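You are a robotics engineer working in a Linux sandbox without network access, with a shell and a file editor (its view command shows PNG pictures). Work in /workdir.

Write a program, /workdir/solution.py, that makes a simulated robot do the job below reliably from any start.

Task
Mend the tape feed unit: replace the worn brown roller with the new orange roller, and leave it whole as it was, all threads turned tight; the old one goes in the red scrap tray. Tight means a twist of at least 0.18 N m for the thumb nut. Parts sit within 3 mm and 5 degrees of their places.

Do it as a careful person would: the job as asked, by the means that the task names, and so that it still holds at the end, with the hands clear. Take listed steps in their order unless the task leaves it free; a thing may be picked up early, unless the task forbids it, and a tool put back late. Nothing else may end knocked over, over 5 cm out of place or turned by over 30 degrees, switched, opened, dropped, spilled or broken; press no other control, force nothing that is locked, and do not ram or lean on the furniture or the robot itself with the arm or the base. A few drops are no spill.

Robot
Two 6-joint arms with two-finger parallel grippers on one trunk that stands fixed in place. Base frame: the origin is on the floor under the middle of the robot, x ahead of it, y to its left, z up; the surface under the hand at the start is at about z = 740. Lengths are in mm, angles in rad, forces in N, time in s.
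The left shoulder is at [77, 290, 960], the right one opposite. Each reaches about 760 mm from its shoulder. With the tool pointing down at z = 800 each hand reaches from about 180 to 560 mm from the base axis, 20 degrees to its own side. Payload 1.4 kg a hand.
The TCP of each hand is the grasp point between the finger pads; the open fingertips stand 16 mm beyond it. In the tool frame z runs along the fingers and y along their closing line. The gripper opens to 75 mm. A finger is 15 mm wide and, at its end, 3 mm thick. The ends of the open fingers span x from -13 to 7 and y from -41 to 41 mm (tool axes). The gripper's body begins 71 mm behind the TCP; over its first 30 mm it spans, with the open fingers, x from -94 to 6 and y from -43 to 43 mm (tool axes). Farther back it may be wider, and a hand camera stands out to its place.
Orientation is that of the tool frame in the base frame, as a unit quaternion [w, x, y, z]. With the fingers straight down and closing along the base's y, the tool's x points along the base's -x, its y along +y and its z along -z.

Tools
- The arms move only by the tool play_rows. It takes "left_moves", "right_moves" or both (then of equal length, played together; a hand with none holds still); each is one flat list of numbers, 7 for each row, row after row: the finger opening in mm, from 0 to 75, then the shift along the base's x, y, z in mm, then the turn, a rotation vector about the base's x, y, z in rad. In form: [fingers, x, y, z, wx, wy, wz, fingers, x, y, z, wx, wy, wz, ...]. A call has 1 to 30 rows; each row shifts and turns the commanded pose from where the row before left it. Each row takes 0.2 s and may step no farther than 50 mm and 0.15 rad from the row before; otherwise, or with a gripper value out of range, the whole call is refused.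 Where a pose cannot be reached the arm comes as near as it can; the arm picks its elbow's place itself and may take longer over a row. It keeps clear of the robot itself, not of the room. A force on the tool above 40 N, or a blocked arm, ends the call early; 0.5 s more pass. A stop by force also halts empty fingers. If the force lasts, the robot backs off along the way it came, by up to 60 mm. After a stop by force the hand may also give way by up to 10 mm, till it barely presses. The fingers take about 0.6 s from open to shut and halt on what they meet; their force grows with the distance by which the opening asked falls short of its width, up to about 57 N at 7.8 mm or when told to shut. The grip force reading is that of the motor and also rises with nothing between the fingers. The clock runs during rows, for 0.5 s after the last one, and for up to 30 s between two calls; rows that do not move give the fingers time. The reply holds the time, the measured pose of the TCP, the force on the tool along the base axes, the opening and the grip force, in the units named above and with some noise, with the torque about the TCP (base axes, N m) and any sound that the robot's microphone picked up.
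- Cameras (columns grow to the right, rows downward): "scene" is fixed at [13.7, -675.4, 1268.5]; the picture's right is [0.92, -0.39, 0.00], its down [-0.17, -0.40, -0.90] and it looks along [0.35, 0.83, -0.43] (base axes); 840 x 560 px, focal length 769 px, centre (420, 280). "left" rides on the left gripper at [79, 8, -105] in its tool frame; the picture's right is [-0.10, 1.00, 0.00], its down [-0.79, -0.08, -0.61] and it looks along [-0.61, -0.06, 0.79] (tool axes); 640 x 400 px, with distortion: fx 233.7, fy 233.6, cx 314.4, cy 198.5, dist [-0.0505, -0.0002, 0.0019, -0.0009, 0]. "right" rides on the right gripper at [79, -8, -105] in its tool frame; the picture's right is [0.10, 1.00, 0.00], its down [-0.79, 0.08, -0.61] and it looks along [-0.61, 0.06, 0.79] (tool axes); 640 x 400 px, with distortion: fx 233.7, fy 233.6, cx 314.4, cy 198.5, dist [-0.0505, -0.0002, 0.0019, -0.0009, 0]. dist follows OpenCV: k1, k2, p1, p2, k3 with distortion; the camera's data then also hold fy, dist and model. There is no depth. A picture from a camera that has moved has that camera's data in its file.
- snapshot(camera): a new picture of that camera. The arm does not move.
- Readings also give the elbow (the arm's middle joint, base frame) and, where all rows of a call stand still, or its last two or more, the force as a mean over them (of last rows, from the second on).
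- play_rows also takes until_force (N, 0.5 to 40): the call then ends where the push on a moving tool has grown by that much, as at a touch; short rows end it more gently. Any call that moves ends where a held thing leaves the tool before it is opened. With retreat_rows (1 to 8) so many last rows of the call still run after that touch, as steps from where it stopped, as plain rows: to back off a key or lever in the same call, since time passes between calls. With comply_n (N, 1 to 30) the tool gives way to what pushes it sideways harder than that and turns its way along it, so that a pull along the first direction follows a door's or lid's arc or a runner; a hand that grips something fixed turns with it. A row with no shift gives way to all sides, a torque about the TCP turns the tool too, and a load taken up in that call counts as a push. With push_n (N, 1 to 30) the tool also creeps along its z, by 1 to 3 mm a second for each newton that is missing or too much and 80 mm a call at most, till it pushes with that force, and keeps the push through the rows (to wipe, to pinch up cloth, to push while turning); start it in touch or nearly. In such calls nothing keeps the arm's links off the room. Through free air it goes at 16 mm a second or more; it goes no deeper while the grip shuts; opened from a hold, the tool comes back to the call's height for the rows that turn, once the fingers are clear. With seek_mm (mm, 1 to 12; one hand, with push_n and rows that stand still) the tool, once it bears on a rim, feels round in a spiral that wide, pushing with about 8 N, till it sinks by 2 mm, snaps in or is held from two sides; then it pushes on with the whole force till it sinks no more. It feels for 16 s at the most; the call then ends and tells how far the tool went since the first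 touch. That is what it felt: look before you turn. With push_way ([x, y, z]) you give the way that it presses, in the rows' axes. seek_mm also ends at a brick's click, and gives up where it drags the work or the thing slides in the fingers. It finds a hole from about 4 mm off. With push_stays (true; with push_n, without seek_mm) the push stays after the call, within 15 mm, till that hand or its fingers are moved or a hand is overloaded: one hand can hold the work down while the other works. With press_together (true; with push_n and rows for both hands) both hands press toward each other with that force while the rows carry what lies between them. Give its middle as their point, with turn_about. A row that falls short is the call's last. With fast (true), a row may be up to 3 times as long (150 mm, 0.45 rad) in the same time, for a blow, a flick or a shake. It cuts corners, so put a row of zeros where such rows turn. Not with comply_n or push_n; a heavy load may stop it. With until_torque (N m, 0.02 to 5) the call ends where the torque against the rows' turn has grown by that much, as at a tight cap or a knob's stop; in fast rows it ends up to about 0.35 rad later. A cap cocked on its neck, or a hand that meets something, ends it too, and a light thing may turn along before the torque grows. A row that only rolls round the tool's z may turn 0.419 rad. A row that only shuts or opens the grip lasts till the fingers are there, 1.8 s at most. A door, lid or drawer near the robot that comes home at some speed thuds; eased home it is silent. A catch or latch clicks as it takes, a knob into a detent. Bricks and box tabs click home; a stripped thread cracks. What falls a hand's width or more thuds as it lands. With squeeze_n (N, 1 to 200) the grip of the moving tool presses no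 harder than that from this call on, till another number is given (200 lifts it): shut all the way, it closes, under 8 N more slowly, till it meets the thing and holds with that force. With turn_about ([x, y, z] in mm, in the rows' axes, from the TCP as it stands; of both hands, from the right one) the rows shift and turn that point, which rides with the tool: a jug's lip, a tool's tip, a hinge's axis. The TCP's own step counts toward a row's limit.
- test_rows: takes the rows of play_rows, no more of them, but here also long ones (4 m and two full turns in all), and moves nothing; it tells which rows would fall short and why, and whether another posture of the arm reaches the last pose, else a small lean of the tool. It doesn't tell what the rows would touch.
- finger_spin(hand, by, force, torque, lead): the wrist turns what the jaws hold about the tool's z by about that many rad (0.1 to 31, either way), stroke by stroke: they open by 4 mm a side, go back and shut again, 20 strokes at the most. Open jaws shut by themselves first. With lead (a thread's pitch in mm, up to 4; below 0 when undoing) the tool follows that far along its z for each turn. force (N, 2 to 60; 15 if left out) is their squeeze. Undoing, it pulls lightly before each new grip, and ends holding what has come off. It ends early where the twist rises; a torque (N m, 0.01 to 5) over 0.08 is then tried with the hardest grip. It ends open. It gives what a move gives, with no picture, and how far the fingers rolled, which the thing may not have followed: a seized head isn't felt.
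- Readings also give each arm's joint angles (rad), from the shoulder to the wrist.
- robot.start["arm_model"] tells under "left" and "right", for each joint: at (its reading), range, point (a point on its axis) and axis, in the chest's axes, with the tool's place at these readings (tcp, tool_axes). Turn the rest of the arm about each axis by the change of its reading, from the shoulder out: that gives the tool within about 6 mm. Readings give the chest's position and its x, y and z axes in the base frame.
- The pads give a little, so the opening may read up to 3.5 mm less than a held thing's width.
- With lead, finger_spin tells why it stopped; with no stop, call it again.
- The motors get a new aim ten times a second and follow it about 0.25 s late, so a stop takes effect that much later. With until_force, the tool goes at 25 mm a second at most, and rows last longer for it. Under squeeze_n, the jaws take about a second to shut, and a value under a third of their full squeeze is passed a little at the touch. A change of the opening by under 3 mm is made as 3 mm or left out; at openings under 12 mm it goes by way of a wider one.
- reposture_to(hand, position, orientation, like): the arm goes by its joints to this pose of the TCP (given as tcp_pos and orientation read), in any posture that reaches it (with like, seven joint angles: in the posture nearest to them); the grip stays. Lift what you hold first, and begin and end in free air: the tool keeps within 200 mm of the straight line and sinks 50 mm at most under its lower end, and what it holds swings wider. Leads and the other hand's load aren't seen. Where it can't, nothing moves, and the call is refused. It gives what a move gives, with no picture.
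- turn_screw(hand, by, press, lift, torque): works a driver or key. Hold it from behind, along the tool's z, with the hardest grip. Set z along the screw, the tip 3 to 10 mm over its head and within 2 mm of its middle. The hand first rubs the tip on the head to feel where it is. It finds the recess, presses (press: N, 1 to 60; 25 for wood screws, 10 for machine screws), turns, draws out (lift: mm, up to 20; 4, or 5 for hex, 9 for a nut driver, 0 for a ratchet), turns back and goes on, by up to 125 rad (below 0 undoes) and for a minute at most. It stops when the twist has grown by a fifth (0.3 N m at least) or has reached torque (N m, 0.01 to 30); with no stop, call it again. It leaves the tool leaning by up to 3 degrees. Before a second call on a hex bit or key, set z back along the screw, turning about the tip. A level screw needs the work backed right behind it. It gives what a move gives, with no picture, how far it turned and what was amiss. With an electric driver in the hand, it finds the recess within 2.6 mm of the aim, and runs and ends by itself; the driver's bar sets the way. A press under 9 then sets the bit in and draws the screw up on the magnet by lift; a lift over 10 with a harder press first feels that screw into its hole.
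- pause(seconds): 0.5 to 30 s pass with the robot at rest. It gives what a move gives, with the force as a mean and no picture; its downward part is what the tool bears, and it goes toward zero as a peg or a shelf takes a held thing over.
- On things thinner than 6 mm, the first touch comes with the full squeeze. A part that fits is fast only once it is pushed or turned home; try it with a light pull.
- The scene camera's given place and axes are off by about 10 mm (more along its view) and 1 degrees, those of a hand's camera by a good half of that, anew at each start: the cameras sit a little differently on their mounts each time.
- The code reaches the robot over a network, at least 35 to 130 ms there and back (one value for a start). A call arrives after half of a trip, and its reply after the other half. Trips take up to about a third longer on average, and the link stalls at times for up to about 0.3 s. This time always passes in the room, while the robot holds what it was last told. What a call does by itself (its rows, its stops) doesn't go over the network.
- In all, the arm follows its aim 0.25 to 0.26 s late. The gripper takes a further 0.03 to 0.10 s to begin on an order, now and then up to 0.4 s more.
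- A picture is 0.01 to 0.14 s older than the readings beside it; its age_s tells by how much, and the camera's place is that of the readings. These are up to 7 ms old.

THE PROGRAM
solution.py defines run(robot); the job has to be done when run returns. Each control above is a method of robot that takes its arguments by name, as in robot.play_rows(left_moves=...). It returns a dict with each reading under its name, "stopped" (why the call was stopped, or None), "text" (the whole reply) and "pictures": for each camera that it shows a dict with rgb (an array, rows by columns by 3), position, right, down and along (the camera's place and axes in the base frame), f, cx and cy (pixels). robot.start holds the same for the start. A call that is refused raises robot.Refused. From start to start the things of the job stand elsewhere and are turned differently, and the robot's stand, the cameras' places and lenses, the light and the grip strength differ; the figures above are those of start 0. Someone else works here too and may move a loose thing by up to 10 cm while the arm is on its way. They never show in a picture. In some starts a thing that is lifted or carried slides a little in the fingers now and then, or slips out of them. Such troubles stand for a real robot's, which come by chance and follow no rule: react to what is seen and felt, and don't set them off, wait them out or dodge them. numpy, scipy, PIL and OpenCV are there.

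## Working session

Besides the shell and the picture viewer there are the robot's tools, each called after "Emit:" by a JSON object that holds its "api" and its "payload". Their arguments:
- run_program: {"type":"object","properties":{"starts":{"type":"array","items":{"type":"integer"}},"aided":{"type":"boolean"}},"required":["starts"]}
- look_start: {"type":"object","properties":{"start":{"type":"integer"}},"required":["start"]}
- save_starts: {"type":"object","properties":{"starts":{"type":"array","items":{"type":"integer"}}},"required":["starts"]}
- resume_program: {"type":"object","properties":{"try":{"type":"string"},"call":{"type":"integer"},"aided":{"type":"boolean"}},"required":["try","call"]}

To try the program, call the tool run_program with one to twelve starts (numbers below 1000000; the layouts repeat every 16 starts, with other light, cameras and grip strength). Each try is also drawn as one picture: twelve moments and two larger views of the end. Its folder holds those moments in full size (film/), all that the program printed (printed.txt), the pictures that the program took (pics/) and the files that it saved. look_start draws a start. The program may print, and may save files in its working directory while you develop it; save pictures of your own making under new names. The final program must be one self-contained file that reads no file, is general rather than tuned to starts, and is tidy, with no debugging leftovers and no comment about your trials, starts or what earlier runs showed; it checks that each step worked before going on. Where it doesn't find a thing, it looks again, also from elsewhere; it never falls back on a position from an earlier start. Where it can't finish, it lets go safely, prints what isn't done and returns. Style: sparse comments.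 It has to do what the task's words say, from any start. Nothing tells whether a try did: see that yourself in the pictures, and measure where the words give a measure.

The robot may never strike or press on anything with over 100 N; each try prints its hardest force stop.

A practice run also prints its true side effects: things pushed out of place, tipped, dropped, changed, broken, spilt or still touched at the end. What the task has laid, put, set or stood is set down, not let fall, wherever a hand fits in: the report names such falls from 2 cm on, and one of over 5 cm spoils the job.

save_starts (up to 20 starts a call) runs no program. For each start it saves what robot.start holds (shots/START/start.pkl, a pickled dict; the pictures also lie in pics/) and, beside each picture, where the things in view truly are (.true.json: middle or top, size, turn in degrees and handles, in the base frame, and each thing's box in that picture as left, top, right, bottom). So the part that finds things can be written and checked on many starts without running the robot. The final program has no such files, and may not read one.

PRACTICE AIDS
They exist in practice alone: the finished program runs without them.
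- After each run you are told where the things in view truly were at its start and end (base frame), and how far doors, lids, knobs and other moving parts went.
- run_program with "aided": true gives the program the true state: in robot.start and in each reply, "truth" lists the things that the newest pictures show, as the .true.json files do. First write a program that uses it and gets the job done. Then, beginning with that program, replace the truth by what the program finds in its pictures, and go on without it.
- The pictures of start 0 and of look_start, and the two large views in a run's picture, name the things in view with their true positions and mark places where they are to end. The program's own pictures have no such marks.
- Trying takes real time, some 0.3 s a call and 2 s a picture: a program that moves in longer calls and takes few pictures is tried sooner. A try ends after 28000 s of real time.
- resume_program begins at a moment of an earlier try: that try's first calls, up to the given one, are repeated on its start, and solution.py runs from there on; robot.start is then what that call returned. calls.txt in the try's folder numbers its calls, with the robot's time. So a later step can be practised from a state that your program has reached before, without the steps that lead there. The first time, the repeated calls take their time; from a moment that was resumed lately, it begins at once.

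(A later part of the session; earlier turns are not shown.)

```bash
cd /workdir; ls -R runs | head -80; head -c 7000 runs/002_start0/printed.txt; cat runs/002_start0/calls.txt | tail -20 | cut -c1-200
```

```text
runs:
002_start0

runs/002_start0:
calls.txt
film
film.png
log.pkl
pics
printed.txt
solution.py

runs/002_start0/film:
00_0s.png
01_5s.png
02_11s.png
03_11s.png
04_16s.png
05_22s.png
06_28s.png
07_35s.png
08_41s.png
09_41s.png
10_43s.png
11_43s.png

runs/002_start0/pics:
000_left.json
000_left.png
000_right.json
000_right.png
000_scene.json
000_scene.png
002_right.json
002_right.png
004_right.json
004_right.png
006_right.json
006_right.png
009_right.json
009_right.png
011_right.json
011_right.png
044_right.json
044_right.png
047_right.json
047_right.png
049_right.json
049_right.png
051_right.json
051_right.png
055_right.json
055_right.png
056_scene.json
056_scene.png
057_left.json
057_left.png
/workdir/runs/002_start0 ['.link', 'solution.py', 'printed.txt', 'pics'] True
[{'name': 'blue pinch roller', 'centre': [367.0, -53.0, 794.0], 'size': [31.0, 31.0, 29.0], 'yaw': -90.0, 'tilt': 0, 'foot_top_z': [780.0, 809.0]}, {'name': 'orange roller', 'centre': [273.0, 4.0, 751.0], 'size': [32.0, 32.0, 22.0], 'yaw': 21.0, 'tilt': 0, 'foot_top_z': [740.0, 762.0]}, {'name': 'bearing bridge', 'centre': [367.0, -37.0, 814.0], 'size': [150.0, 26.0, 8.0], 'yaw': -90.0, 'tilt': 0, 'foot_top_z': [810.0, 818.0]}, {'name': 'thumb nut', 'centre': [367.0, 25.0, 826.0], 'size': [26.0, 26.0, 16.0], 'yaw': -90.0, 'tilt': 0, 'foot_top_z': [818.0, 834.0]}, {'name': 'thumb nut', 'centre': [367.0, -99.0, 826.0], 'size': [26.0, 26.0, 16.0], 'yaw': -90.0, 'tilt': 0, 'foot_top_z': [818.0, 834.0]}, {'name': 'worn brown roller', 'centre': [367.0, -20.0, 791.0], 'size': [32.0, 32.0, 22.0], 'yaw':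 -90.0, 'tilt': 0, 'foot_top_z': [780.0, 802.0]}, {'name': 'red scrap tray inside', 'top': [417.0, 263.0, 744.0], 'size': [110.0, 90.0], 'yaw': -87.0}, {'name': 'red scrap tray', 'centre': [417.0, 263.0, 757.0], 'size': [130.0, 110.0, 35.0], 'yaw': -87.0, 'tilt': 0, 'foot_top_z': [740.0, 775.0]}, {'name': 'leaflet', 'centre': [566.0, -110.0, 873.0], 'size': [420.0, 193.0, 265.0], 'yaw': -94.0, 'tilt': 0, 'foot_top_z': [740.0, 1005.0]}]
grip50 t 1.6 p [ 307.3 -134.3  993.3] err [0.1 0.1 0.1] rot [0. 0. 0.] F [0.2, 0.1, -0.1] [0.04, 0.01, 0.0] g 50.2 0.1 None []
grip25 t 3.3 p [ 307.3 -134.3  993.3] err [0.1 0.1 0.1] rot [0. 0. 0.] F [-0.4, 0.6, 0.6] [0.01, 0.01, -0.01] g 25.1 0.0 None []
grip0 t 5.0 p [ 307.3 -134.3  993.3] err [0.1 0.1 0.1] rot [0. 0. 0.] F [0.0, -0.4, -0.5] [0.01, 0.03, -0.02] g 0.0 43.8 None []
grip75 t 6.9 p [ 307.3 -134.3  993.2] err [0.1 0.1 0. ] rot [0. 0. 0.] F [-0.2, 0.5, -0.3] [0.0, 0.01, 0.02] g 74.2 0.0 None []
time: 6.9
left_tcp_pos: [308.4, 127.4, 993.6]
left_orientation: [0.0, 0.002, 1.0, -0.004]
left_wrist_force: [0.4, 0.1, -0.6]
left_mean force: [-0.09, 0.14, 0.04]
left_wrist_torque: [-0.03, 0.0, -0.02]
left_grip_width: 74.9
left_gripper_force: 0.0
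left_joint angles: [0.529, 0.257, 0.0, 1.48, 1.4, 1.564, 0.525]
left_elbow: [134.9, 256.1, 1215.2]
right_tcp_pos: [307.3, -134.3, 993.2]
right_orientation: [0.004, -0.003, 1.0, 0.0]
right_wrist_force: [-0.2, 0.5, -0.3]
right_mean force: [0.14, -0.09, -0.08]
right_wrist_torque: [0.0, 0.01, 0.02]
right_grip_width: 74.2
right_gripper_force: 0.0
right_joint angles: [0.52, 0.237, 0.0, 1.504, 1.393, 1.574, 0.515]
right_elbow: [130.9, -259.0, 1217.0]
right joints allow a turn about the tool's z of: [1.571, -2.618]
chest position: [-0.1, 0.1, 959.7]
chest axes: [[1.0, 0.0, 0.0], [0.0, 1.0, 0.0], [0.0, 0.0, 1.0]]
dict_keys(['stopped', 'text', 'time', 'left_tcp_pos', 'left_orientation', 'left_wrist_force', 'left_mean force', 'left_wrist_torque', 'left_grip_width', 'left_gripper_force', 'left_joint angles', 'left_elbow', 'right_tcp_pos', 'right_orientation', 'right_wrist_force', 'right_mean force', 'right_wrist_torque', 'right_grip_width', 'right_gripper_force', 'right_joint angles', 'right_elbow', "right joints allow a turn about the tool's z of", 'chest position', 'chest axes', 'truth', 'pictures'])
above t 8.4 p [366.7 -99.5 916.4] err [-0.3 -0.5  0.4] rot [0.   0.   0.23] F [-6.5, -4.0, -1.6] [-0.03, 0.0, 0.01] g 74.2 0.1 None []
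taken
pause t 10.1 p [366.8 -99.4 916.4] err [-0.2 -0.4  0.4] rot [0.   0.   0.23] F [-3.8, -2.0, -1.2] [-0.03, -0.01, 0.04] g 74.2 0.0 None []
[1, 0, 0] t 10.8 p [367.9 -99.8 915.8] err [-0.1 -0.8 -0.2] rot [0.   0.   0.11] F [-6.6, -2.7, -0.5] [-0.05, 0.01, 0.02] g 74.2 0.0 None []
[1, 0, 0] t 11.6 p [369.4 -99.1 916.3] err [ 0.4 -0.1  0.3] rot [ 0.   -0.11  0.11] F [-6.8, -3.5, -1.7] [-0.04, 0.0, -0.04] g 74.2 0.1 None []
[1, 0, 0] t 12.4 p [369.9 -99.3 916.1] err [-0.1 -0.3  0.1] rot [ 0.11 -0.11  0.  ] F [-4.2, -0.5, -0.5] [0.0, -0.05, -0.02] g 74.2 0.1 None []
[1, 0, 0] t 13.3 p [371.7 -99.2 916.4] err [ 0.7 -0.2  0.4] rot [ 0.11 -0.23 -0.11] F [2.1, 2.2, 0.9] [-0.06, -0.03, -0.02] g 74.2 0.1 None []
[-1, 0, 0] t 14.1 p [371.5 -99.3 916.2] err [ 1.5 -0.3  0.2] rot [ 0.11 -0.23 -0.11] F [1.4, 1.5, 0.6] [-0.03, -0.03, -0.01] g 74.2 0.0 None []
[-1, 0, 0] t 14.9 p [369.9 -99.9 915.1] err [ 0.9 -0.9 -0.9] rot [-0.11  0.11  0.  ] F [4.3, 2.9, 0.2] [-0.01, 0.0, 0.01] g 74.2 0.0 None []
[-1, 0, 0] t 15.7 p [ 367.8 -100.1  915.5] err [-0.2 -1.1 -0.5] rot [-0.23  0.23  0.  ] F [5.5, 2.2, 0.4] [-0.06, 0.03, 0.03] g 74.2 0.0 None []
[-1, 0, 0] t 16.5 p [ 367.4 -100.   915.3] err [ 0.4 -1.  -0.7] rot [-0.23  0.34  0.11] F [4.4, 2.6, 1.1] [-0.03, 0.04, 0.0] g 74.2 0.0 None []
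[-1, 0, 0] t 17.3 p [366.  -99.7 914.9] err [ 0.  -0.7 -1.1] rot [-0.23  0.34  0.23] F [5.6, 3.3, 1.2] [-0.01, 0.0, 0.0] g 74.2 0.1 None []
[-1, 0, 0] t 18.1 p [ 365.3 -100.2  915.1] err [ 0.3 -1.2 -0.9] rot [-0.23  0.34  0.23] F [4.0, 2.8, 0.2] [-0.05, -0.02, 0.01] g 74.2 0.0 None []
[0, 1, 0] t 18.9 p [365.  -99.7 915.2] err [ 0.  -1.7 -0.8] rot [-0.23  0.34  0.23] F [3.9, 0.8, -0.5] [-0.04, 0.03, 0.06] g 74.2 0.1 None []
[0, 1, 0] t 19.7 p [364.6 -98.5 915.3] err [-0.4 -1.5 -0.7] rot [-0.23  0.34  0.23] F [3.0, 1.2, -1.1] [-0.01, 0.02, 0.04] g 74.2 0.1 None []
[0, 1, 0] t 20.5 p [364.5 -97.1 915.7] err [-0.5 -1.1 -0.3] rot [-0.11  0.23  0.23] F [-1.3, -0.7, -2.5] [-0.02, 0.0, 0.05] g 74.2 0.0 None []
[0, 1, 0] t 21.5 p [364.3 -96.2 915.9] err [-0.7 -1.2 -0.1] rot [-0.11  0.23  0.23] F [-1.7, -1.4, -2.9] [-0.01, 0.0, 0.06] g 74.2 0.2 None []
[0, -1, 0] t 22.2 p [365.  -96.2 916.4] err [ 0.  -0.2  0.4] rot [0.   0.11 0.11] F [-3.0, -2.4, -2.1] [0.0, -0.04, 0.04] g 74.2 0.0 None []
[0, -1, 0] t 23.1 p [365.4 -96.7 916.4] err [0.4 0.3 0.4] rot [0.   0.11 0.  ] F [2.6, 1.1, 0.4] [-0.03, 0.03, 0.04] g 74.2 0.0 None []
[0, -1, 0] t 23.8 p [365.1 -98.6 915.6] err [ 0.1 -0.6 -0.4] rot [-0.11  0.23 -0.11] F [3.7, 3.2, 0.3] [-0.04, 0.0, 0.02] g 74.2 0.2 None []
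[0, -1, 0] t 24.6 p [365.  -98.6 915.6] err [ 0.   0.4 -0.4] rot [-0.11  0.23 -0.11] F [4.4, 2.7, -0.4] [-0.04, 0.03, 0.03] g 74.2 0.0 None []
[0, 0, 1] t 25.4 p [364.8 -98.9 915.8] err [-0.2  0.1 -1.2] rot [-0.11  0.23 -0.11] F [4.8, 3.4, 0.4] [0.0, 0.02, 0.02] g 74.2 0.0 None []
[0, 0, 1] t 26.2 p [364.7 -98.8 916.6] err [-0.3  0.2 -1.4] rot [-0.11  0.23 -0.23] F [3.0, 2.5, -0.4] [-0.01, 0.0, -0.02] g 74.2 0.1 None []
[0, 0, 1] t 27.0 p [365.3 -98.5 917.4] err [ 0.3  0.5 -1.6] rot [-0.11  0.11 -0.11] F [-2.4, -0.9, -2.2] [0.02, -0.01, -0.02] g 74.2 0.1 None []
[0, 0, 1] t 27.8 p [364.9 -98.9 918.4] err [-0.1  0.1 -1.6] rot [-0.11  0.11 -0.11] F [-1.7, -0.2, -1.9] [-0.02, -0.06, -0.04] g 74.2 0.1 None []
[0, 0, -1] t 28.6 p [365.1 -99.  918.4] err [ 0.1  0.  -0.6] rot [-0.11  0.11 -0.23] F [2.3, 1.6, -1.2] [-0.05, -0.06, -0.02] g 74.2 0.0 None []
[0, 0, -1] t 29.4 p [365.1 -99.1 917.9] err [ 0.1 -0.1 -0.1] rot [-0.11  0.11 -0.23] F [3.2, 1.9, 0.9] [-0.02, 0.01, 0.01] g 74.2 0.0 None []
[0, 0, -1] t 30.2 p [364.8 -99.4 916.9] err [-0.2 -0.4 -0.1] rot [-0.11  0.23 -0.23] F [3.1, 2.8, 1.2] [0.031 26.2 s play_rows
32 27.0 s play_rows
33 27.8 s play_rows
34 28.6 s play_rows
35 29.4 s play_rows
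36 30.2 s play_rows
37 31.0 s play_rows
38 32.4 s play_rows
39 32.5 s snapshot
40 34.7 s play_rows
41 34.8 s snapshot
42 37.0 s play_rows
43 37.1 s snapshot
44 38.3 s play_rows
45 38.4 s snapshot
46 40.6 s play_rows
47 42.4 s play_rows
48 42.5 s snapshot
49 42.5 s snapshot
50 42.6 s snapshot
```

```bash
cd /workdir; cat > dev/mont.py <<'EOF'
import sys
from PIL import Image, ImageDraw
def mont(files,out,cols=3,scale=1,crop=None):
    ims=[]
    for f in files:
        im=Image.open(f).convert('RGB')
        if crop: im=im.crop(crop)
        im=im.resize((int(im.width*scale),int(im.height*scale)),Image.BICUBIC)
        ImageDraw.Draw(im).text((3,3),f.split('/')[-1],fill=(255,255,0))
        ims.append(im)
    w=max(i.width for i in ims);h=max(i.height for i in ims)
    W=Image.new('RGB',(w*min(cols,len(ims)),h*((len(ims)+cols-1)//cols)))
    for i,im in enumerate(ims): W.paste(im,((i%cols)*w,(i//cols)*h))
    W.save(out)
if __name__=='__main__':
    import argparse
    a=argparse.ArgumentParser(); a.add_argument('files',nargs='+'); a.add_argument('-o',default='/workdir/view/a.png'); a.add_argument('-c',type=int,default=3); a.add_argument('-s',type=float,default=1); a.add_argument('--crop',type=int,nargs=4)
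    a=a.parse_args(); mont(a.files,a.o,a.c,a.s,tuple(a.crop) if a.crop else None)
EOF
cd runs/002_start0/pics; python3 /workdir/dev/mont.py 00[246]_right.png 0[145]?_right.png; cd ..; python3 -c "
import pickle
L=pickle.load(open('log.pkl','rb'))
for t,r in L:
    if t in('mid','low'): print(t,r['text'],r.keys())
"
```

```text
mid time: 38.3
left_tcp_pos: [308.4, 127.4, 993.6]
left_orientation: [0.0, 0.002, 1.0, -0.004]
left_wrist_force: [0.2, 0.1, -0.5]
left_wrist_torque: [0.0, 0.01, 0.0]
left_grip_width: 74.9
left_gripper_force: 0.1
left_joint angles: [0.529, 0.258, 0.0, 1.48, 1.4, 1.564, 0.525]
left_elbow: [134.9, 256.1, 1215.2]
right_tcp_pos: [368.0, -54.7, 877.4]
right_orientation: [-0.002, 0.708, -0.706, -0.001]
right_wrist_force: [-3.3, -2.3, -1.0]
right_wrist_torque: [0.03, -0.02, 0.03]
right_grip_width: 74.2
right_gripper_force: 0.0
right_joint angles: [0.754, 0.63, 0.0, 1.403, 1.105, 1.571, -0.82]
right_elbow: [187.9, -180.0, 1173.1]
right hand out of reach, approached as far as the arm can: row 3 (row 3: the arm would meet the other arm; short by 18.0 mm and 0.0 rad)
right joints allow a turn about the tool's z of: [2.967, 0.0]
chest position: [-0.1, 0.1, 959.7]
chest axes: [[1.0, 0.0, 0.0], [0.0, 1.0, 0.0], [0.0, 0.0, 1.0]] dict_keys(['stopped', 'text', 'time', 'left_tcp_pos', 'left_orientation', 'left_wrist_force', 'left_wrist_torque', 'left_grip_width', 'left_gripper_force', 'left_joint angles', 'left_elbow', 'right_tcp_pos', 'right_orientation', 'right_wrist_force', 'right_wrist_torque', 'right_grip_width', 'right_gripper_force', 'right_joint angles', 'right_elbow', 'right hand out of reach, approached as far as the arm can', "right joints allow a turn about the tool's z of", 'chest position', 'chest axes', 'truth', 'pictures'])
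mid taken dict_keys(['stopped', 'text', 'taken', 'truth', 'pictures'])
low time: 42.4
left_tcp_pos: [308.4, 127.4, 993.6]
left_orientation: [0.0, 0.002, 1.0, -0.004]
left_wrist_force: [-0.8, 0.6, 0.1]
left_mean force: [0.09, 0.04, 0.22]
left_wrist_torque: [0.01, -0.01, -0.01]
left_grip_width: 74.9
left_gripper_force: 0.0
left_joint angles: [0.529, 0.258, 0.0, 1.48, 1.4, 1.564, 0.525]
left_elbow: [134.9, 256.1, 1215.2]
right_tcp_pos: [367.0, -116.1, 842.5]
right_orientation: [0.0, -0.383, 0.924, -0.001]
right_wrist_force: [-1.9, -2.4, 0.2]
right_mean force: [-1.24, -1.17, 1.63]
right_wrist_torque: [-0.02, 0.03, 0.04]
right_grip_width: 60.4
right_gripper_force: 0.0
right_joint angles: [0.567, 0.592, 0.0, 1.611, 0.937, 1.573, -0.22]
right_elbow: [201.0, -209.9, 1179.1]
right joints allow a turn about the tool's z of: [2.269, -1.92]
chest position: [-0.1, 0.1, 959.7]
chest axes: [[1.0, 0.0, 0.0], [0.0, 1.0, 0.0], [0.0, 0.0, 1.0]] dict_keys(['stopped', 'text', 'time', 'left_tcp_pos', 'left_orientation', 'left_wrist_force', 'left_mean force', 'left_wrist_torque', 'left_grip_width', 'left_gripper_force', 'left_joint angles', 'left_elbow', 'right_tcp_pos', 'right_orientation', 'right_wrist_force', 'right_mean force', 'right_wrist_torque', 'right_grip_width', 'right_gripper_force', 'right_joint angles', 'right_elbow', "right joints allow a turn about the tool's z of", 'chest position', 'chest axes', 'truth', 'pictures'])
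low taken dict_keys(['stopped', 'text', 'taken', 'truth', 'pictures'])
```

View /workdir/view/a.png

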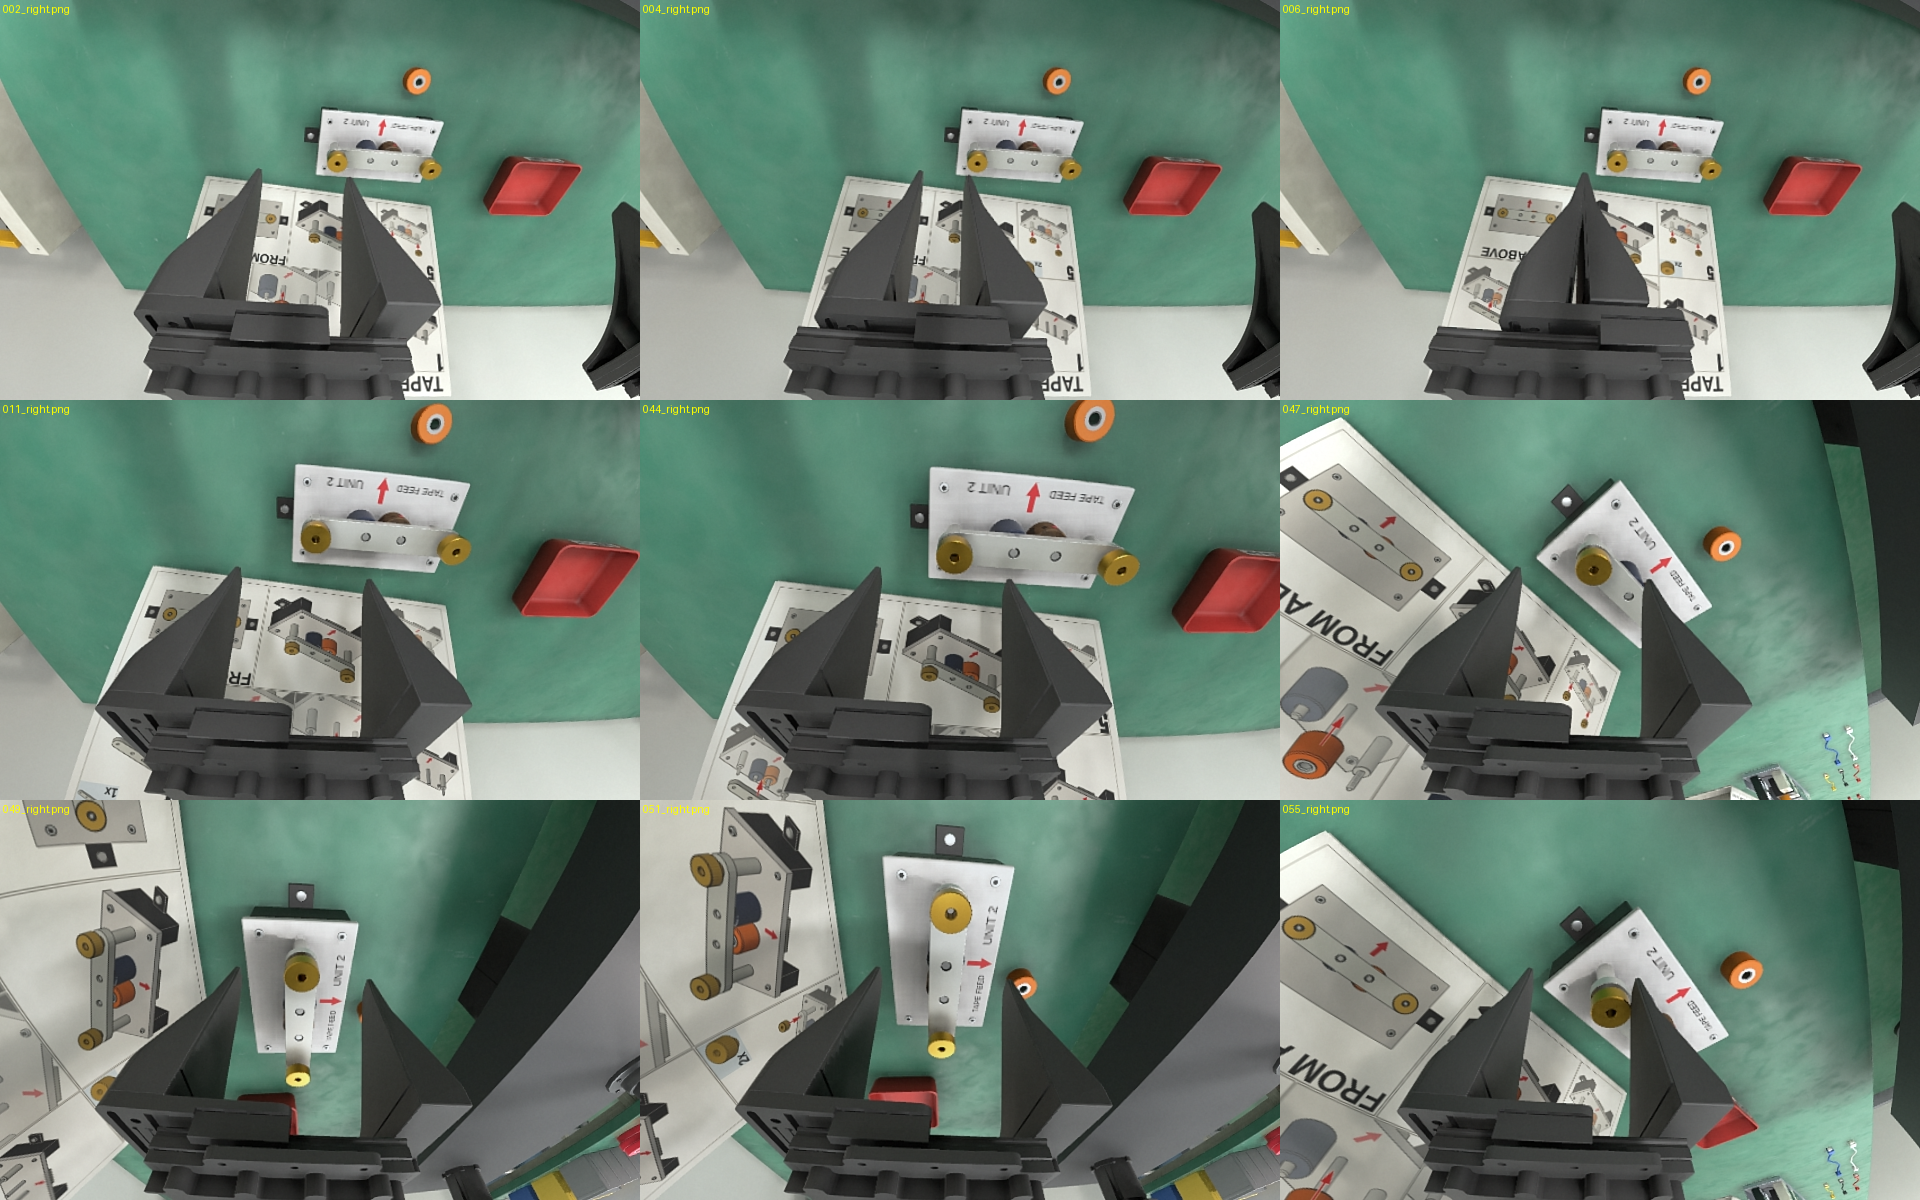

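```bash
cd /workdir/runs/002_start0/pics; python3 /workdir/dev/mont.py 044_right.png --crop 80 40 520 400 -s 4
```

```text
(no output)
```

View /workdir/view/a.png

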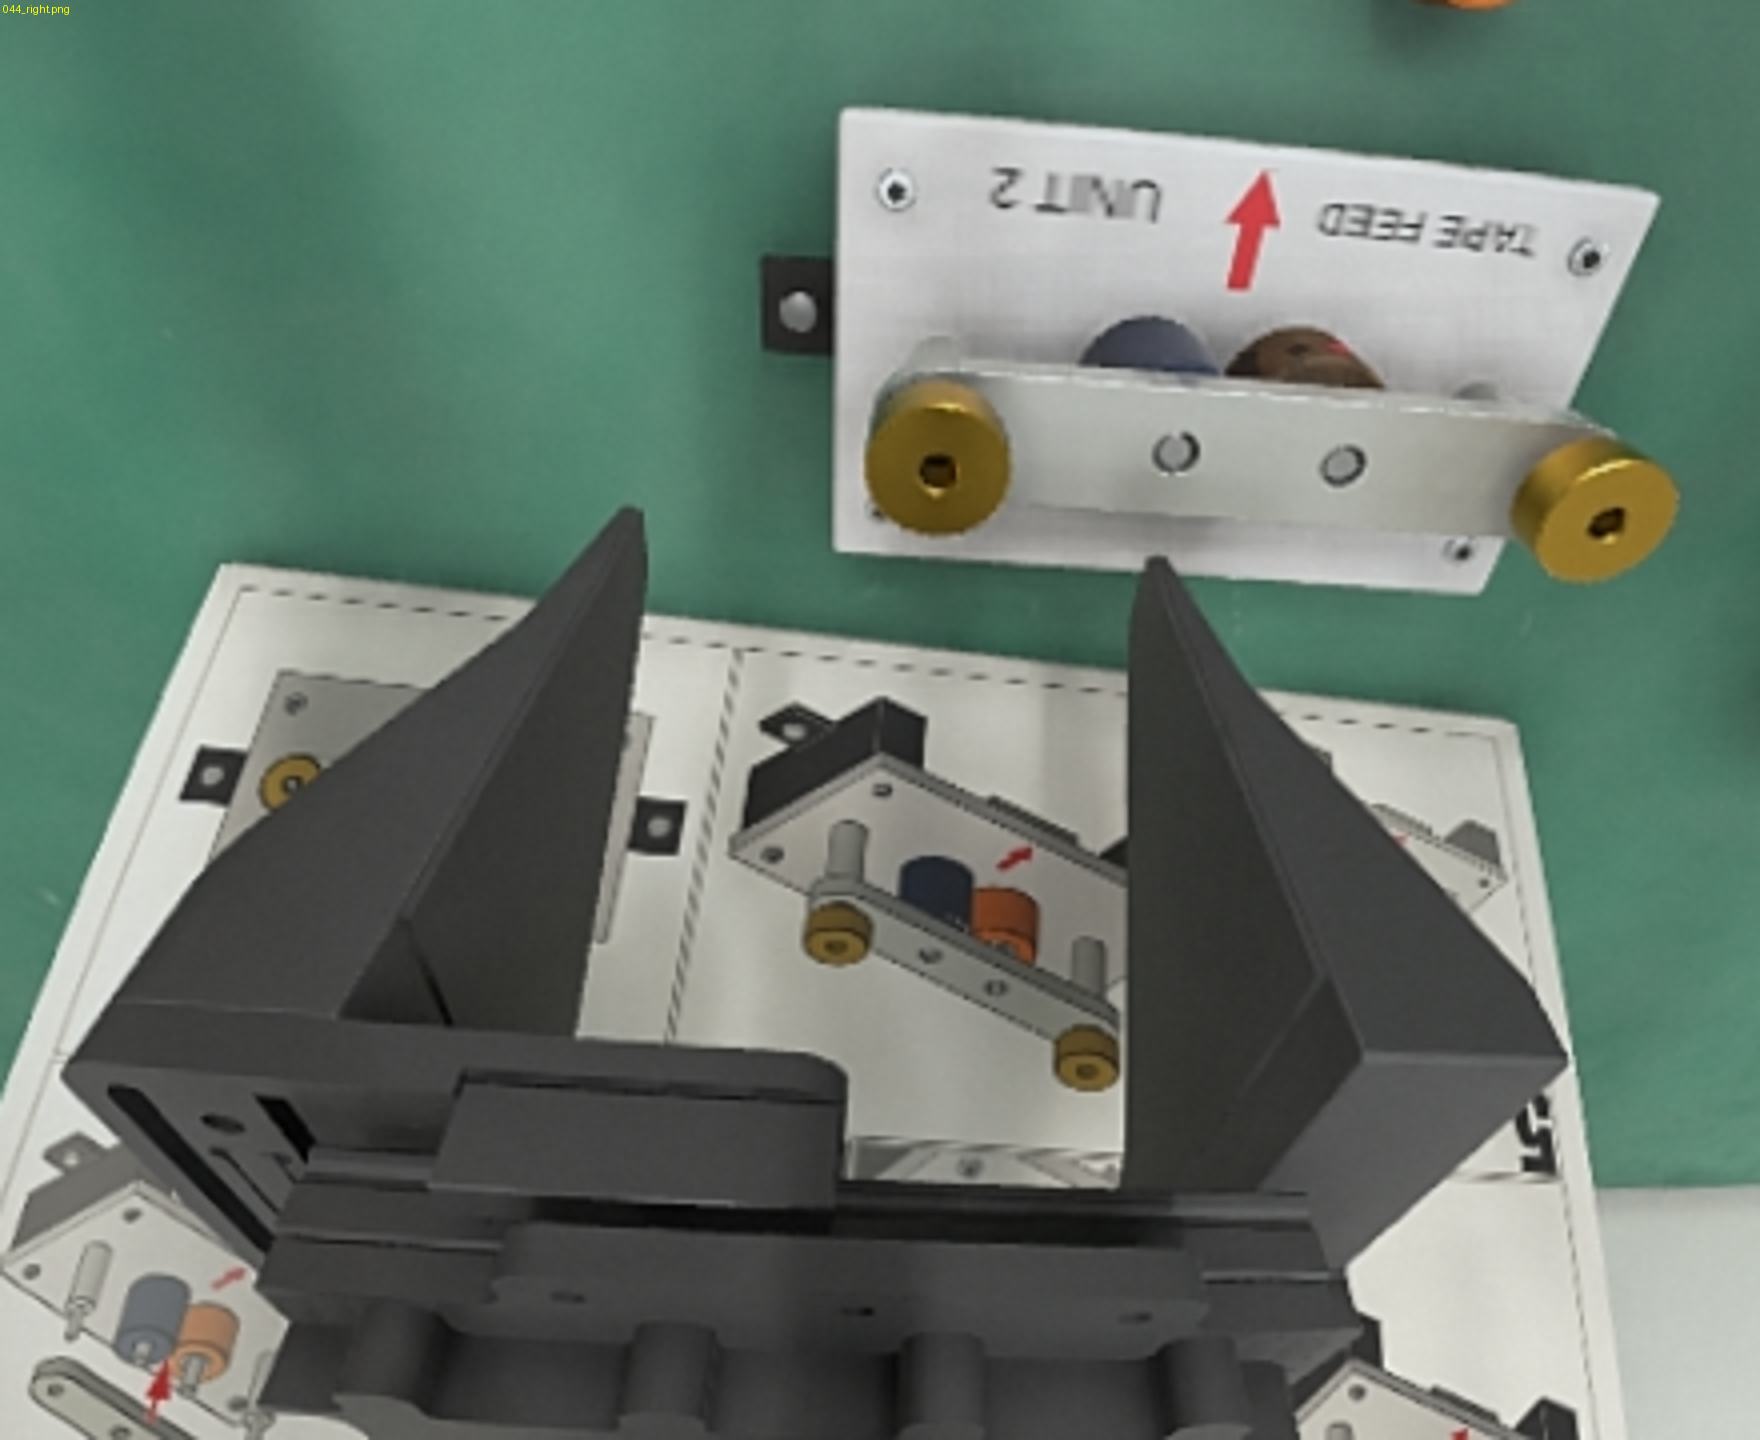

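```bash
cd /workdir; cat > dev/lib.py <<'EOF'
import numpy as np, pickle, os
from scipy.spatial.transform import Rotation as Rot
np.set_printoptions(precision=2,suppress=True,linewidth=200)
def down(yaw,tilt=0):
    return Rot.from_rotvec([0,0,np.radians(yaw)]).as_matrix()@np.diag([-1.,1,-1])@Rot.from_rotvec([0,np.radians(tilt),0]).as_matrix()
def Rq(q): return Rot.from_quat([q[1],q[2],q[3],q[0]]).as_matrix()
LOG=[]
def dump(): pickle.dump(LOG,open('log.pkl','wb'))
def truth(r,name):
    return sorted([t for t in r['truth'] if t['name']==name],key=lambda t:t['centre'][1])
class H:
    def __init__(s,robot,h):
        s.r=robot;s.h=h;s.last=robot.start;s.sync();s.g=round(s.last[h+'_grip_width'])
    def pose(s): return np.array(s.last[s.h+'_tcp_pos']),Rq(s.last[s.h+'_orientation'])
    def sync(s): s.p,s.R=s.pose()
    def rep(s,r,tag):
        h=s.h; s.last=r
        p,R=s.pose()
        extra=[l for l in r['text'].split('\n') if not l.startswith(('time','left_','right_','chest','left joints','right joints'))]
        print(tag,'t',r['time'],'p',p,'err',p-s.p,'rot',np.degrees(Rot.from_matrix(R@s.R.T).as_rotvec()),'F',r.get(h+'_mean force',r[h+'_wrist_force']),r[h+'_wrist_torque'],'g',r[h+'_grip_width'],r[h+'_gripper_force'],r['stopped'],extra)
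        LOG.append((tag,{k:v for k,v in r.items() if k!='pictures'}))
        if r['stopped'] or any('out of reach' in k for k in r): s.sync()
        return r
    def go(s,p=None,R=None,g=None,tag='',step=30,still=0,**kw):
        p=s.p if p is None else np.array(p,float); R=s.R if R is None else R; g=s.g if g is None else g
        d=p-s.p; w=Rot.from_matrix(R@s.R.T).as_rotvec()
        n=int(max(1,np.ceil(np.linalg.norm(d)/step),np.ceil(np.linalg.norm(w)/0.14)))
        r=s.r.play_rows(**{s.h+'_moves':[float(v) for v in ([g,*(d/n),*(w/n)]*n+[g,0,0,0,0,0,0]*still)]},**kw)
        s.p,s.R,s.g=p,R,g
        return s.rep(r,tag)
    def snap(s,tag,c=None):
        r=s.r.snapshot(camera=c or s.h); r['state']={k:v for k,v in s.last.items() if k not in('pictures','arm_model')}; LOG.append(('snap:'+tag,r)); return r
EOF
cat > solution.py <<'EOF'
import sys; sys.path.insert(0,'/workdir/dev')
from lib import *
def run(robot):
    c=np.array(truth(robot.start,'bearing bridge')[0]['centre'])
    L,R=H(robot,'left'),H(robot,'right')
    for h,o,sg in ((R,L,-1),(L,R,1)):
        o.go([300,-sg*400,1000],down(0),tag='park')
        for g in (75,60,45,30,15,0):
            h.go([330,sg*330,900],down(-sg*90),g=g,still=3,tag='cal'); h.snap(f'cal{g}')
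        h.go([330,sg*330,900],down(-sg*90),g=75)
        for yaw,tilt,off in [(90,0,(0,sg*62,60)),(90,0,(0,0,45)),(90,-20,(0,-sg*40,55)),(90,25,(0,sg*60,70)),(60,0,(0,sg*30,60)),(30,0,(-10,sg*62,45)),(0,0,(-30,0,60)),(0,-25,(-10,0,80)),(0,25,(-50,0,80)),(-30,0,(-20,0,60)),(-60,0,(-20,0,70))]:
            h.go(c+off+[0,0,10],down(-sg*yaw,tilt),still=2,tag=f'v{yaw},{tilt}'); h.snap('view')
        h.go([300,sg*200,1000],down(0),tag='up')
    L.go([330,300,1000],down(0)); 
    for yaw in (0,45,90):
        R.go([330,-60,930],down(yaw),still=1)
        L.go([330,110,960],down(-90,-50),g=75,still=2); L.snap('side')
        R.go(g=20,still=3);L.snap('side');R.go(g=75)
    dump()
EOF
```

```text
(no output)
```

Emit:
{"api": "run_program", "payload": {"starts": [0], "aided": true}}

```text
start 0: the program ran to its end; ended at 104 s after 93 calls; force stops 0; side effects: none; picture: runs/003_start0/film.png
truly, at the start (base frame, mm): blue pinch roller middle [367.0, -53.0, 794.0], turned -90.0 degrees; orange roller middle [273.0, 4.0, 751.0], turned 21.0 degrees; bearing bridge middle [367.0, -37.0, 814.0], turned -90.0 degrees; thumb nut middle [367.0, 25.0, 826.0], turned -90.0 degrees; thumb nut middle [367.0, -99.0, 826.0], turned -90.0 degrees; worn brown roller middle [367.0, -20.0, 791.0], turned -90.0 degrees; red scrap tray inside top [417.0, 263.0, 744.0], turned -87.0 degrees; red scrap tray middle [417.0, 263.0, 757.0], turned -87.0 degrees; leaflet middle [566.0, -110.0, 873.0], turned -94.0 degrees
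truly, at the end (base frame, mm): blue pinch roller middle [367.0, -53.0, 794.0], turned -90.0 degrees; orange roller middle [273.0, 4.0, 751.0], turned 21.0 degrees; bearing bridge middle [367.0, -37.0, 814.0], turned -90.0 degrees; thumb nut middle [367.0, 25.0, 826.0], turned -90.0 degrees; thumb nut middle [367.0, -99.0, 826.0], turned -90.0 degrees; worn brown roller middle [367.0, -20.0, 791.0], turned -90.0 degrees; red scrap tray inside top [417.0, 263.0, 744.0], turned -87.0 degrees; leaflet middle [566.0, -110.0, 873.0], turned -94.0 degrees; red scrap tray middle [417.0, 263.0, 757.0], turned -87.0 degrees
.99, 0.16] [0.0, 0.04, -0.02] g 74.9 0.0 None []
v0,25 t 73.7 p [327.4 -35.7 903.2] err [10.4  1.3 -0.8] rot [  0.01 -14.56   0.59] F [-7.6, 7.2, -1.3] [0.01, -0.06, 0.05] g 74.9 0.1 None ['left hand out of reach, approached as far as the arm can: row 6 (row 6: joint 4 at its end (1 is at the shoulder); short by 5.0 mm and 0.122 rad)']
v-30,0 t 75.6 p [344.1 -37.  882.9] err [-2.9  0.  -1.1] rot [-0.32  0.75 -0.57] F [5.37, -4.55, 0.22] [-0.01, 0.05, 0.0] g 74.9 0.0 None []
v-60,0 t 77.5 p [345.  -36.5 893.1] err [-2.   0.5 -0.9] rot [-0.21  0.14 -0.25] F [4.27, -4.02, 0.07] [0.0, 0.02, -0.02] g 74.9 0.0 None []
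up t 80.0 p [ 298.6  200.5 1000.1] err [-1.4  0.5  0.1] rot [-0.23  0.    0.34] F [1.9, -0.8, -0.8] [0.02, -0.05, 0.07] g 74.9 0.0 None []
 t 81.4 p [ 327.3  302.2 1001. ] err [-2.7  2.2  1. ] rot [0.11 0.   0.34] F [-5.3, -0.8, -3.2] [0.06, -0.06, 0.07] g 74.9 0.2 None []
 t 84.6 p [327.1 -65.9 931.2] err [-2.9 -5.9  1.2] rot [-0.46  1.15  0.46] F [-5.1, -3.0, -1.5] [0.02, -0.07, 0.05] g 74.6 0.1 None []
 t 88.2 p [328.4 111.  959.5] err [-1.6  1.  -0.5] rot [0.53 0.32 0.3 ] F [-0.24, 0.73, 1.67] [0.05, 0.1, 0.04] g 74.9 0.0 None []
 t 90.1 p [326.5 -65.2 931.1] err [-3.5 -5.2  1.1] rot [-0.69  1.49  0.34] F [0.8, 0.22, 0.27] [0.0, -0.01, 0.02] g 20.1 0.0 None []
 t 91.4 p [326.2 -65.5 930.7] err [-3.8 -5.5  0.7] rot [-0.8   1.49  0.34] F [3.02, 1.86, 1.25] [0.01, 0.0, 0.04] g 74.9 0.0 None []
 t 93.4 p [325.2 -63.9 932.1] err [-4.8 -3.9  2.1] rot [-1.33  0.81 -0.44] F [2.7, 2.4, 1.1] [0.04, 0.01, -0.04] g 74.9 0.1 None []
 t 94.6 p [328.3 110.9 959.2] err [-1.7  0.9 -0.8] rot [0.5  0.28 0.23] F [-0.25, 0.38, 0.92] [0.11, 0.03, 0.05] g 74.9 0.0 None []
 t 96.5 p [325.5 -64.5 931.9] err [-4.5 -4.5  1.9] rot [-1.44  0.77 -0.08] F [-0.39, -0.66, -0.46] [0.01, -0.02, -0.01] g 20.5 0.0 None []
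 t 97.8 p [325.6 -64.6 931.7] err [-4.4 -4.6  1.7] rot [-1.48  0.88 -0.18] F [-0.2, -0.22, 0.05] [0.01, 0.0, -0.03] g 74.6 0.1 None []
 t 99.8 p [325.8 -64.8 931.1] err [-4.2 -4.8  1.1] rot [-1.7  -0.24 -0.32] F [1.4, 1.8, -0.8] [-0.01, 0.02, 0.0] g 74.6 0.0 None []
 t 101.0 p [328.2 110.8 959.1] err [-1.8  0.8 -0.9] rot [0.5  0.28 0.23] F [-0.62, 0.59, 0.46] [0.05, 0.06, 0.06] g 74.9 0.1 None []
 t 102.8 p [325.5 -64.6 931.1] err [-4.5 -4.6  1.1] rot [-1.7  -0.57 -0.16] F [1.88, 1.88, 0.31] [-0.01, 0.0, 0.0] g 20.5 0.1 None []
 t 104.2 p [325.7 -64.  932. ] err [-4.3 -4.   2. ] rot [-1.7  -0.73 -0.16] F [-0.26, -0.38, 0.04] [0.03, 0.02, 0.01] g 74.9 0.0 None []
```

```bash
cd /workdir/runs/003_start0; cut -c1-250 printed.txt | head -42; cd pics; ls *.png | tr '\n' ' '; python3 /workdir/dev/mont.py $(ls *_right.png | tail -n +8) -c 4 -s 0.75;  python3 /workdir/dev/mont.py $(ls *_left.png | tail -n 6) -c 3 -o /workdir/view/b.png
```

```text
park t 2.6 p [ 300.3  401.2 1001.7] err [0.3 1.2 1.7] rot [0.46 0.   0.34] F [-1.4, -0.1, -0.7] [0.06, 0.01, 0.06] g 74.9 0.0 None []
cal t 6.2 p [ 329.8 -330.7  898.8] err [-0.2 -0.7 -1.2] rot [-0.16  0.32 -0.32] F [0.77, 0.35, -0.46] [-0.05, 0.01, -0.03] g 74.9 0.1 None []
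cal t 8.1 p [ 329.8 -330.   898.3] err [-0.2  0.  -1.7] rot [-0.24  0.24 -0.16] F [0.79, -0.53, 0.06] [0.02, 0.03, 0.01] g 60.1 0.0 None []
cal t 9.8 p [ 330.2 -330.4  898.2] err [ 0.2 -0.4 -1.8] rot [-0.24  0.24 -0.16] F [-3.07, -0.32, -0.67] [0.03, -0.02, -0.01] g 44.9 0.2 None []
cal t 11.5 p [ 330.2 -330.3  898.3] err [ 0.2 -0.3 -1.7] rot [-0.24  0.24 -0.16] F [-0.43, -0.31, 0.2] [-0.03, -0.01, 0.0] g 30.0 0.0 None []
cal t 13.0 p [ 330.1 -330.3  898.3] err [ 0.1 -0.3 -1.7] rot [-0.24  0.24 -0.16] F [0.03, 0.03, 0.13] [0.02, 0.02, 0.0] g 14.9 0.0 None []
cal t 14.7 p [ 330.1 -330.3  898.3] err [ 0.1 -0.3 -1.7] rot [-0.24  0.24 -0.16] F [0.2, -0.25, 0.36] [-0.01, -0.02, 0.03] g 0.0 43.8 None []
 t 16.0 p [ 330.1 -330.3  898.3] err [ 0.1 -0.3 -1.7] rot [-0.24  0.24 -0.16] F [-0.21, -0.31, 0.44] [0.01, 0.01, -0.01] g 74.6 0.1 None []
v90,0 t 18.6 p [365.4 -97.1 884.6] err [-1.6  1.9  0.6] rot [0.24 0.08 0.32] F [-3.4, -2.75, -0.37] [0.08, 0.0, 0.07] g 74.6 0.1 None []
v90,0 t 20.3 p [366.7 -36.5 870.1] err [-0.3  0.5  1.1] rot [0.41 0.24 0.32] F [-3.27, -3.51, -0.26] [0.05, -0.02, 0.04] g 74.6 0.0 None []
v90,-20 t 21.9 p [366.6   2.6 877.8] err [-0.4 -0.4 -1.2] rot [-0.45 -0.01  0.08] F [4.08, 4.52, 0.13] [-0.05, 0.03, -0.04] g 74.6 0.0 None []
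v90,25 t 24.2 p [367.  -96.6 894.5] err [0.  0.4 0.5] rot [0.27 0.15 0.3 ] F [-4.37, -5.59, -0.5] [0.04, 0.03, -0.02] g 74.6 0.1 None []
v60,0 t 26.4 p [367.4 -67.2 883.5] err [ 0.4 -0.2 -0.5] rot [-0.68  0.27  0.41] F [3.12, 2.71, -0.19] [-0.05, 0.0, 0.06] g 74.6 0.0 None []
v30,0 t 28.2 p [356.  -99.6 867.5] err [-1.  -0.6 -1.5] rot [-0.28  0.16  0.27] F [1.46, 1.04, -0.75] [0.03, -0.02, 0.02] g 74.6 0.0 None []
v0,0 t 30.2 p [336.5 -36.7 884.3] err [-0.5  0.3  0.3] rot [0.11 0.   0.23] F [-2.6, -2.74, -0.43] [0.01, 0.03, 0.0] g 74.6 0.0 None []
v0,-25 t 32.1 p [355.2 -37.6 901.1] err [-1.8 -0.6 -2.9] rot [0.11 0.63 0.02] F [2.22, 2.28, -1.13] [0.01, -0.01, 0.03] g 74.6 0.1 None []
v0,25 t 34.1 p [322.7 -34.6 899.9] err [ 5.7  2.4 -4.1] rot [ 0.73 -5.42 -0.4 ] F [-8.6, -4.7, -1.2] [0.14, -0.24, -0.03] g 74.6 0.0 None ['right hand out of reach, approached as far as the arm can: row 7 (row 7: joint 4 at its end (1 is at the shoul
v-30,0 t 36.2 p [341.6 -40.3 886.3] err [-5.4 -3.3  2.3] rot [0.37 2.27 0.2 ] F [4.97, 2.72, -0.17] [0.04, 0.07, 0.0] g 74.6 0.1 None []
v-60,0 t 38.1 p [342.5 -40.5 895.4] err [-4.5 -3.5  1.4] rot [0.87 1.74 0.25] F [3.47, 2.53, -0.18] [-0.01, -0.01, 0.01] g 74.6 0.1 None []
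up t 40.4 p [ 297.3 -202.5 1001.3] err [-2.7 -2.5  1.3] rot [-0.34  1.6  -0.34] F [-2.3, 0.3, -2.7] [0.01, 0.0, -0.09] g 74.6 0.1 None []
park t 42.4 p [ 295.7 -404.  1002.3] err [-4.3 -4.   2.3] rot [-0.46  1.26 -0.23] F [-1.1, 0.1, -0.4] [0.0, -0.04, -0.07] g 74.6 0.0 None []
cal t 46.0 p [329.6 331.2 899.4] err [-0.4  1.2 -0.6] rot [-0.08  0.08  0.49] F [2.7, 0.32, 0.33] [0.04, 0.04, 0.06] g 74.9 0.0 None []
cal t 47.7 p [329.9 331.  899.4] err [-0.1  1.  -0.6] rot [-0.    0.16  0.4 ] F [-2.17, 0.21, -0.77] [0.01, 0.01, 0.04] g 60.1 0.0 None []
cal t 49.4 p [330.  331.  899.4] err [ 0.   1.  -0.6] rot [-0.    0.16  0.32] F [-3.24, 0.85, -0.74] [0.02, 0.0, 0.03] g 44.9 0.0 None []
cal t 51.0 p [330.5 330.9 899.5] err [ 0.5  0.9 -0.5] rot [-0.    0.16  0.32] F [-3.36, 0.92, -0.65] [-0.02, 0.0, 0.01] g 30.0 0.0 None []
cal t 52.8 p [330.5 331.1 899.6] err [ 0.5  1.1 -0.4] rot [-0.    0.16  0.32] F [-0.9, 0.39, -0.01] [0.02, -0.01, 0.02] g 14.9 0.0 None []
cal t 54.5 p [330.8 330.6 899.8] err [ 0.8  0.6 -0.2] rot [-0.    0.16 -0.  ] F [2.05, 0.54, 0.21] [0.0, -0.03, 0.01] g 0.0 43.9 None []
 t 55.9 p [330.8 331.  899.7] err [ 0.8  1.  -0.3] rot [-0.    0.16  0.16] F [-0.06, 0.29, 0.07] [0.0, -0.01, 0.01] g 74.9 0.1 None []
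v90,0 t 59.1 p [367.7  23.7 883. ] err [ 0.7 -1.3 -1. ] rot [-0.65  0.16 -0.32] F [-3.56, 3.67, -0.22] [-0.08, 0.03, -0.02] g 74.9 0.1 None []
v90,0 t 60.8 p [367.7 -37.5 870. ] err [ 0.7 -0.5  1. ] rot [-0.65  0.32 -0.32] F [-4.86, 6.3, -0.99] [-0.1, 0.02, -0.04] g 74.9 0.1 None []
v90,-20 t 62.6 p [368.  -74.6 876.5] err [ 1.   2.4 -2.5] rot [ 0.37 -0.09 -0.07] F [1.83, -2.81, -0.85] [0.03, -0.02, -0.01] g 74.9 0.0 None []
v90,25 t 64.2 p [367.4  -7.9 886.9] err [  0.4 -30.9  -7.1] rot [-15.51  -0.15  -0.45] F [-7.4, 8.6, -1.1] [-0.03, 0.02, -0.04] g 74.9 0.0 None ['left hand out of reach, approached as far as the arm can: row 5 (row 5: joint 4 at its end (1 is at the 
v60,0 t 66.2 p [366.5  -5.6 882. ] err [-0.5  1.4 -2. ] rot [0.88 0.15 0.1 ] F [6.08, -6.32, 0.22] [0.04, -0.02, -0.05] g 74.9 0.0 None []
v30,0 t 68.1 p [354.7  25.  867.6] err [-2.3  0.  -1.4] rot [ 0.56  0.32 -0.13] F [5.15, -4.92, -0.36] [0.04, 0.03, -0.04] g 74.9 0.0 None []
v0,0 t 70.0 p [336.1 -37.2 885.3] err [-0.9 -0.2  1.3] rot [0.   0.   0.23] F [-4.18, 5.27, -0.78] [0.0, -0.06, -0.02] g 74.9 0.0 None []
v0,-25 t 71.9 p [354.9 -36.  903.4] err [-2.1  1.  -0.6] rot [-0.05  0.76  0.22] F [4.14, -4.99, 0.16] [0.0, 0.04, -0.02] g 74.9 0.0 None []
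v0,25 t 73.7 p [327.4 -35.7 903.2] err [10.4  1.3 -0.8] rot [  0.01 -14.56   0.59] F [-7.6, 7.2, -1.3] [0.01, -0.06, 0.05] g 74.9 0.1 None ['left hand out of reach, approached as far as the arm can: row 6 (row 6: joint 4 at its end (1 is at the shoul
v-30,0 t 75.6 p [344.1 -37.  882.9] err [-2.9  0.  -1.1] rot [-0.32  0.75 -0.57] F [5.37, -4.55, 0.22] [-0.01, 0.05, 0.0] g 74.9 0.0 None []
v-60,0 t 77.5 p [345.  -36.5 893.1] err [-2.   0.5 -0.9] rot [-0.21  0.14 -0.25] F [4.27, -4.02, 0.07] [0.0, 0.02, -0.02] g 74.9 0.0 None []
up t 80.0 p [ 298.6  200.5 1000.1] err [-1.4  0.5  0.1] rot [-0.23  0.    0.34] F [1.9, -0.8, -0.8] [0.02, -0.05, 0.07] g 74.9 0.0 None []
 t 81.4 p [ 327.3  302.2 1001. ] err [-2.7  2.2  1. ] rot [0.11 0.   0.34] F [-5.3, -0.8, -3.2] [0.06, -0.06, 0.07] g 74.9 0.2 None []
 t 84.6 p [327.1 -65.9 931.2] err [-2.9 -5.9  1.2] rot [-0.46  1.15  0.46] F [-5.1, -3.0, -1.5] [0.02, -0.07, 0.05] g 74.6 0.1 None []
000_left.png 000_right.png 000_scene.png 004_right.png 006_right.png 008_right.png 011_right.png 013_right.png 015_right.png 019_right.png 021_right.png 023_right.png 026_right.png 028_right.png 030_right.png 033_right.png 035_right.png 037_right.png 040_right.png 042_right.png 047_left.png 050_left.png 052_left.png 054_left.png 057_left.png 059_left.png 063_left.png 065_left.png 067_left.png 070_left.png 072_left.png 074_left.png 077_left.png 079_left.png 081_left.png 084_left.png 086_left.png 093_left.png 095_left.png 100_left.png 102_left.png 107_left.png 109_left.png 
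```

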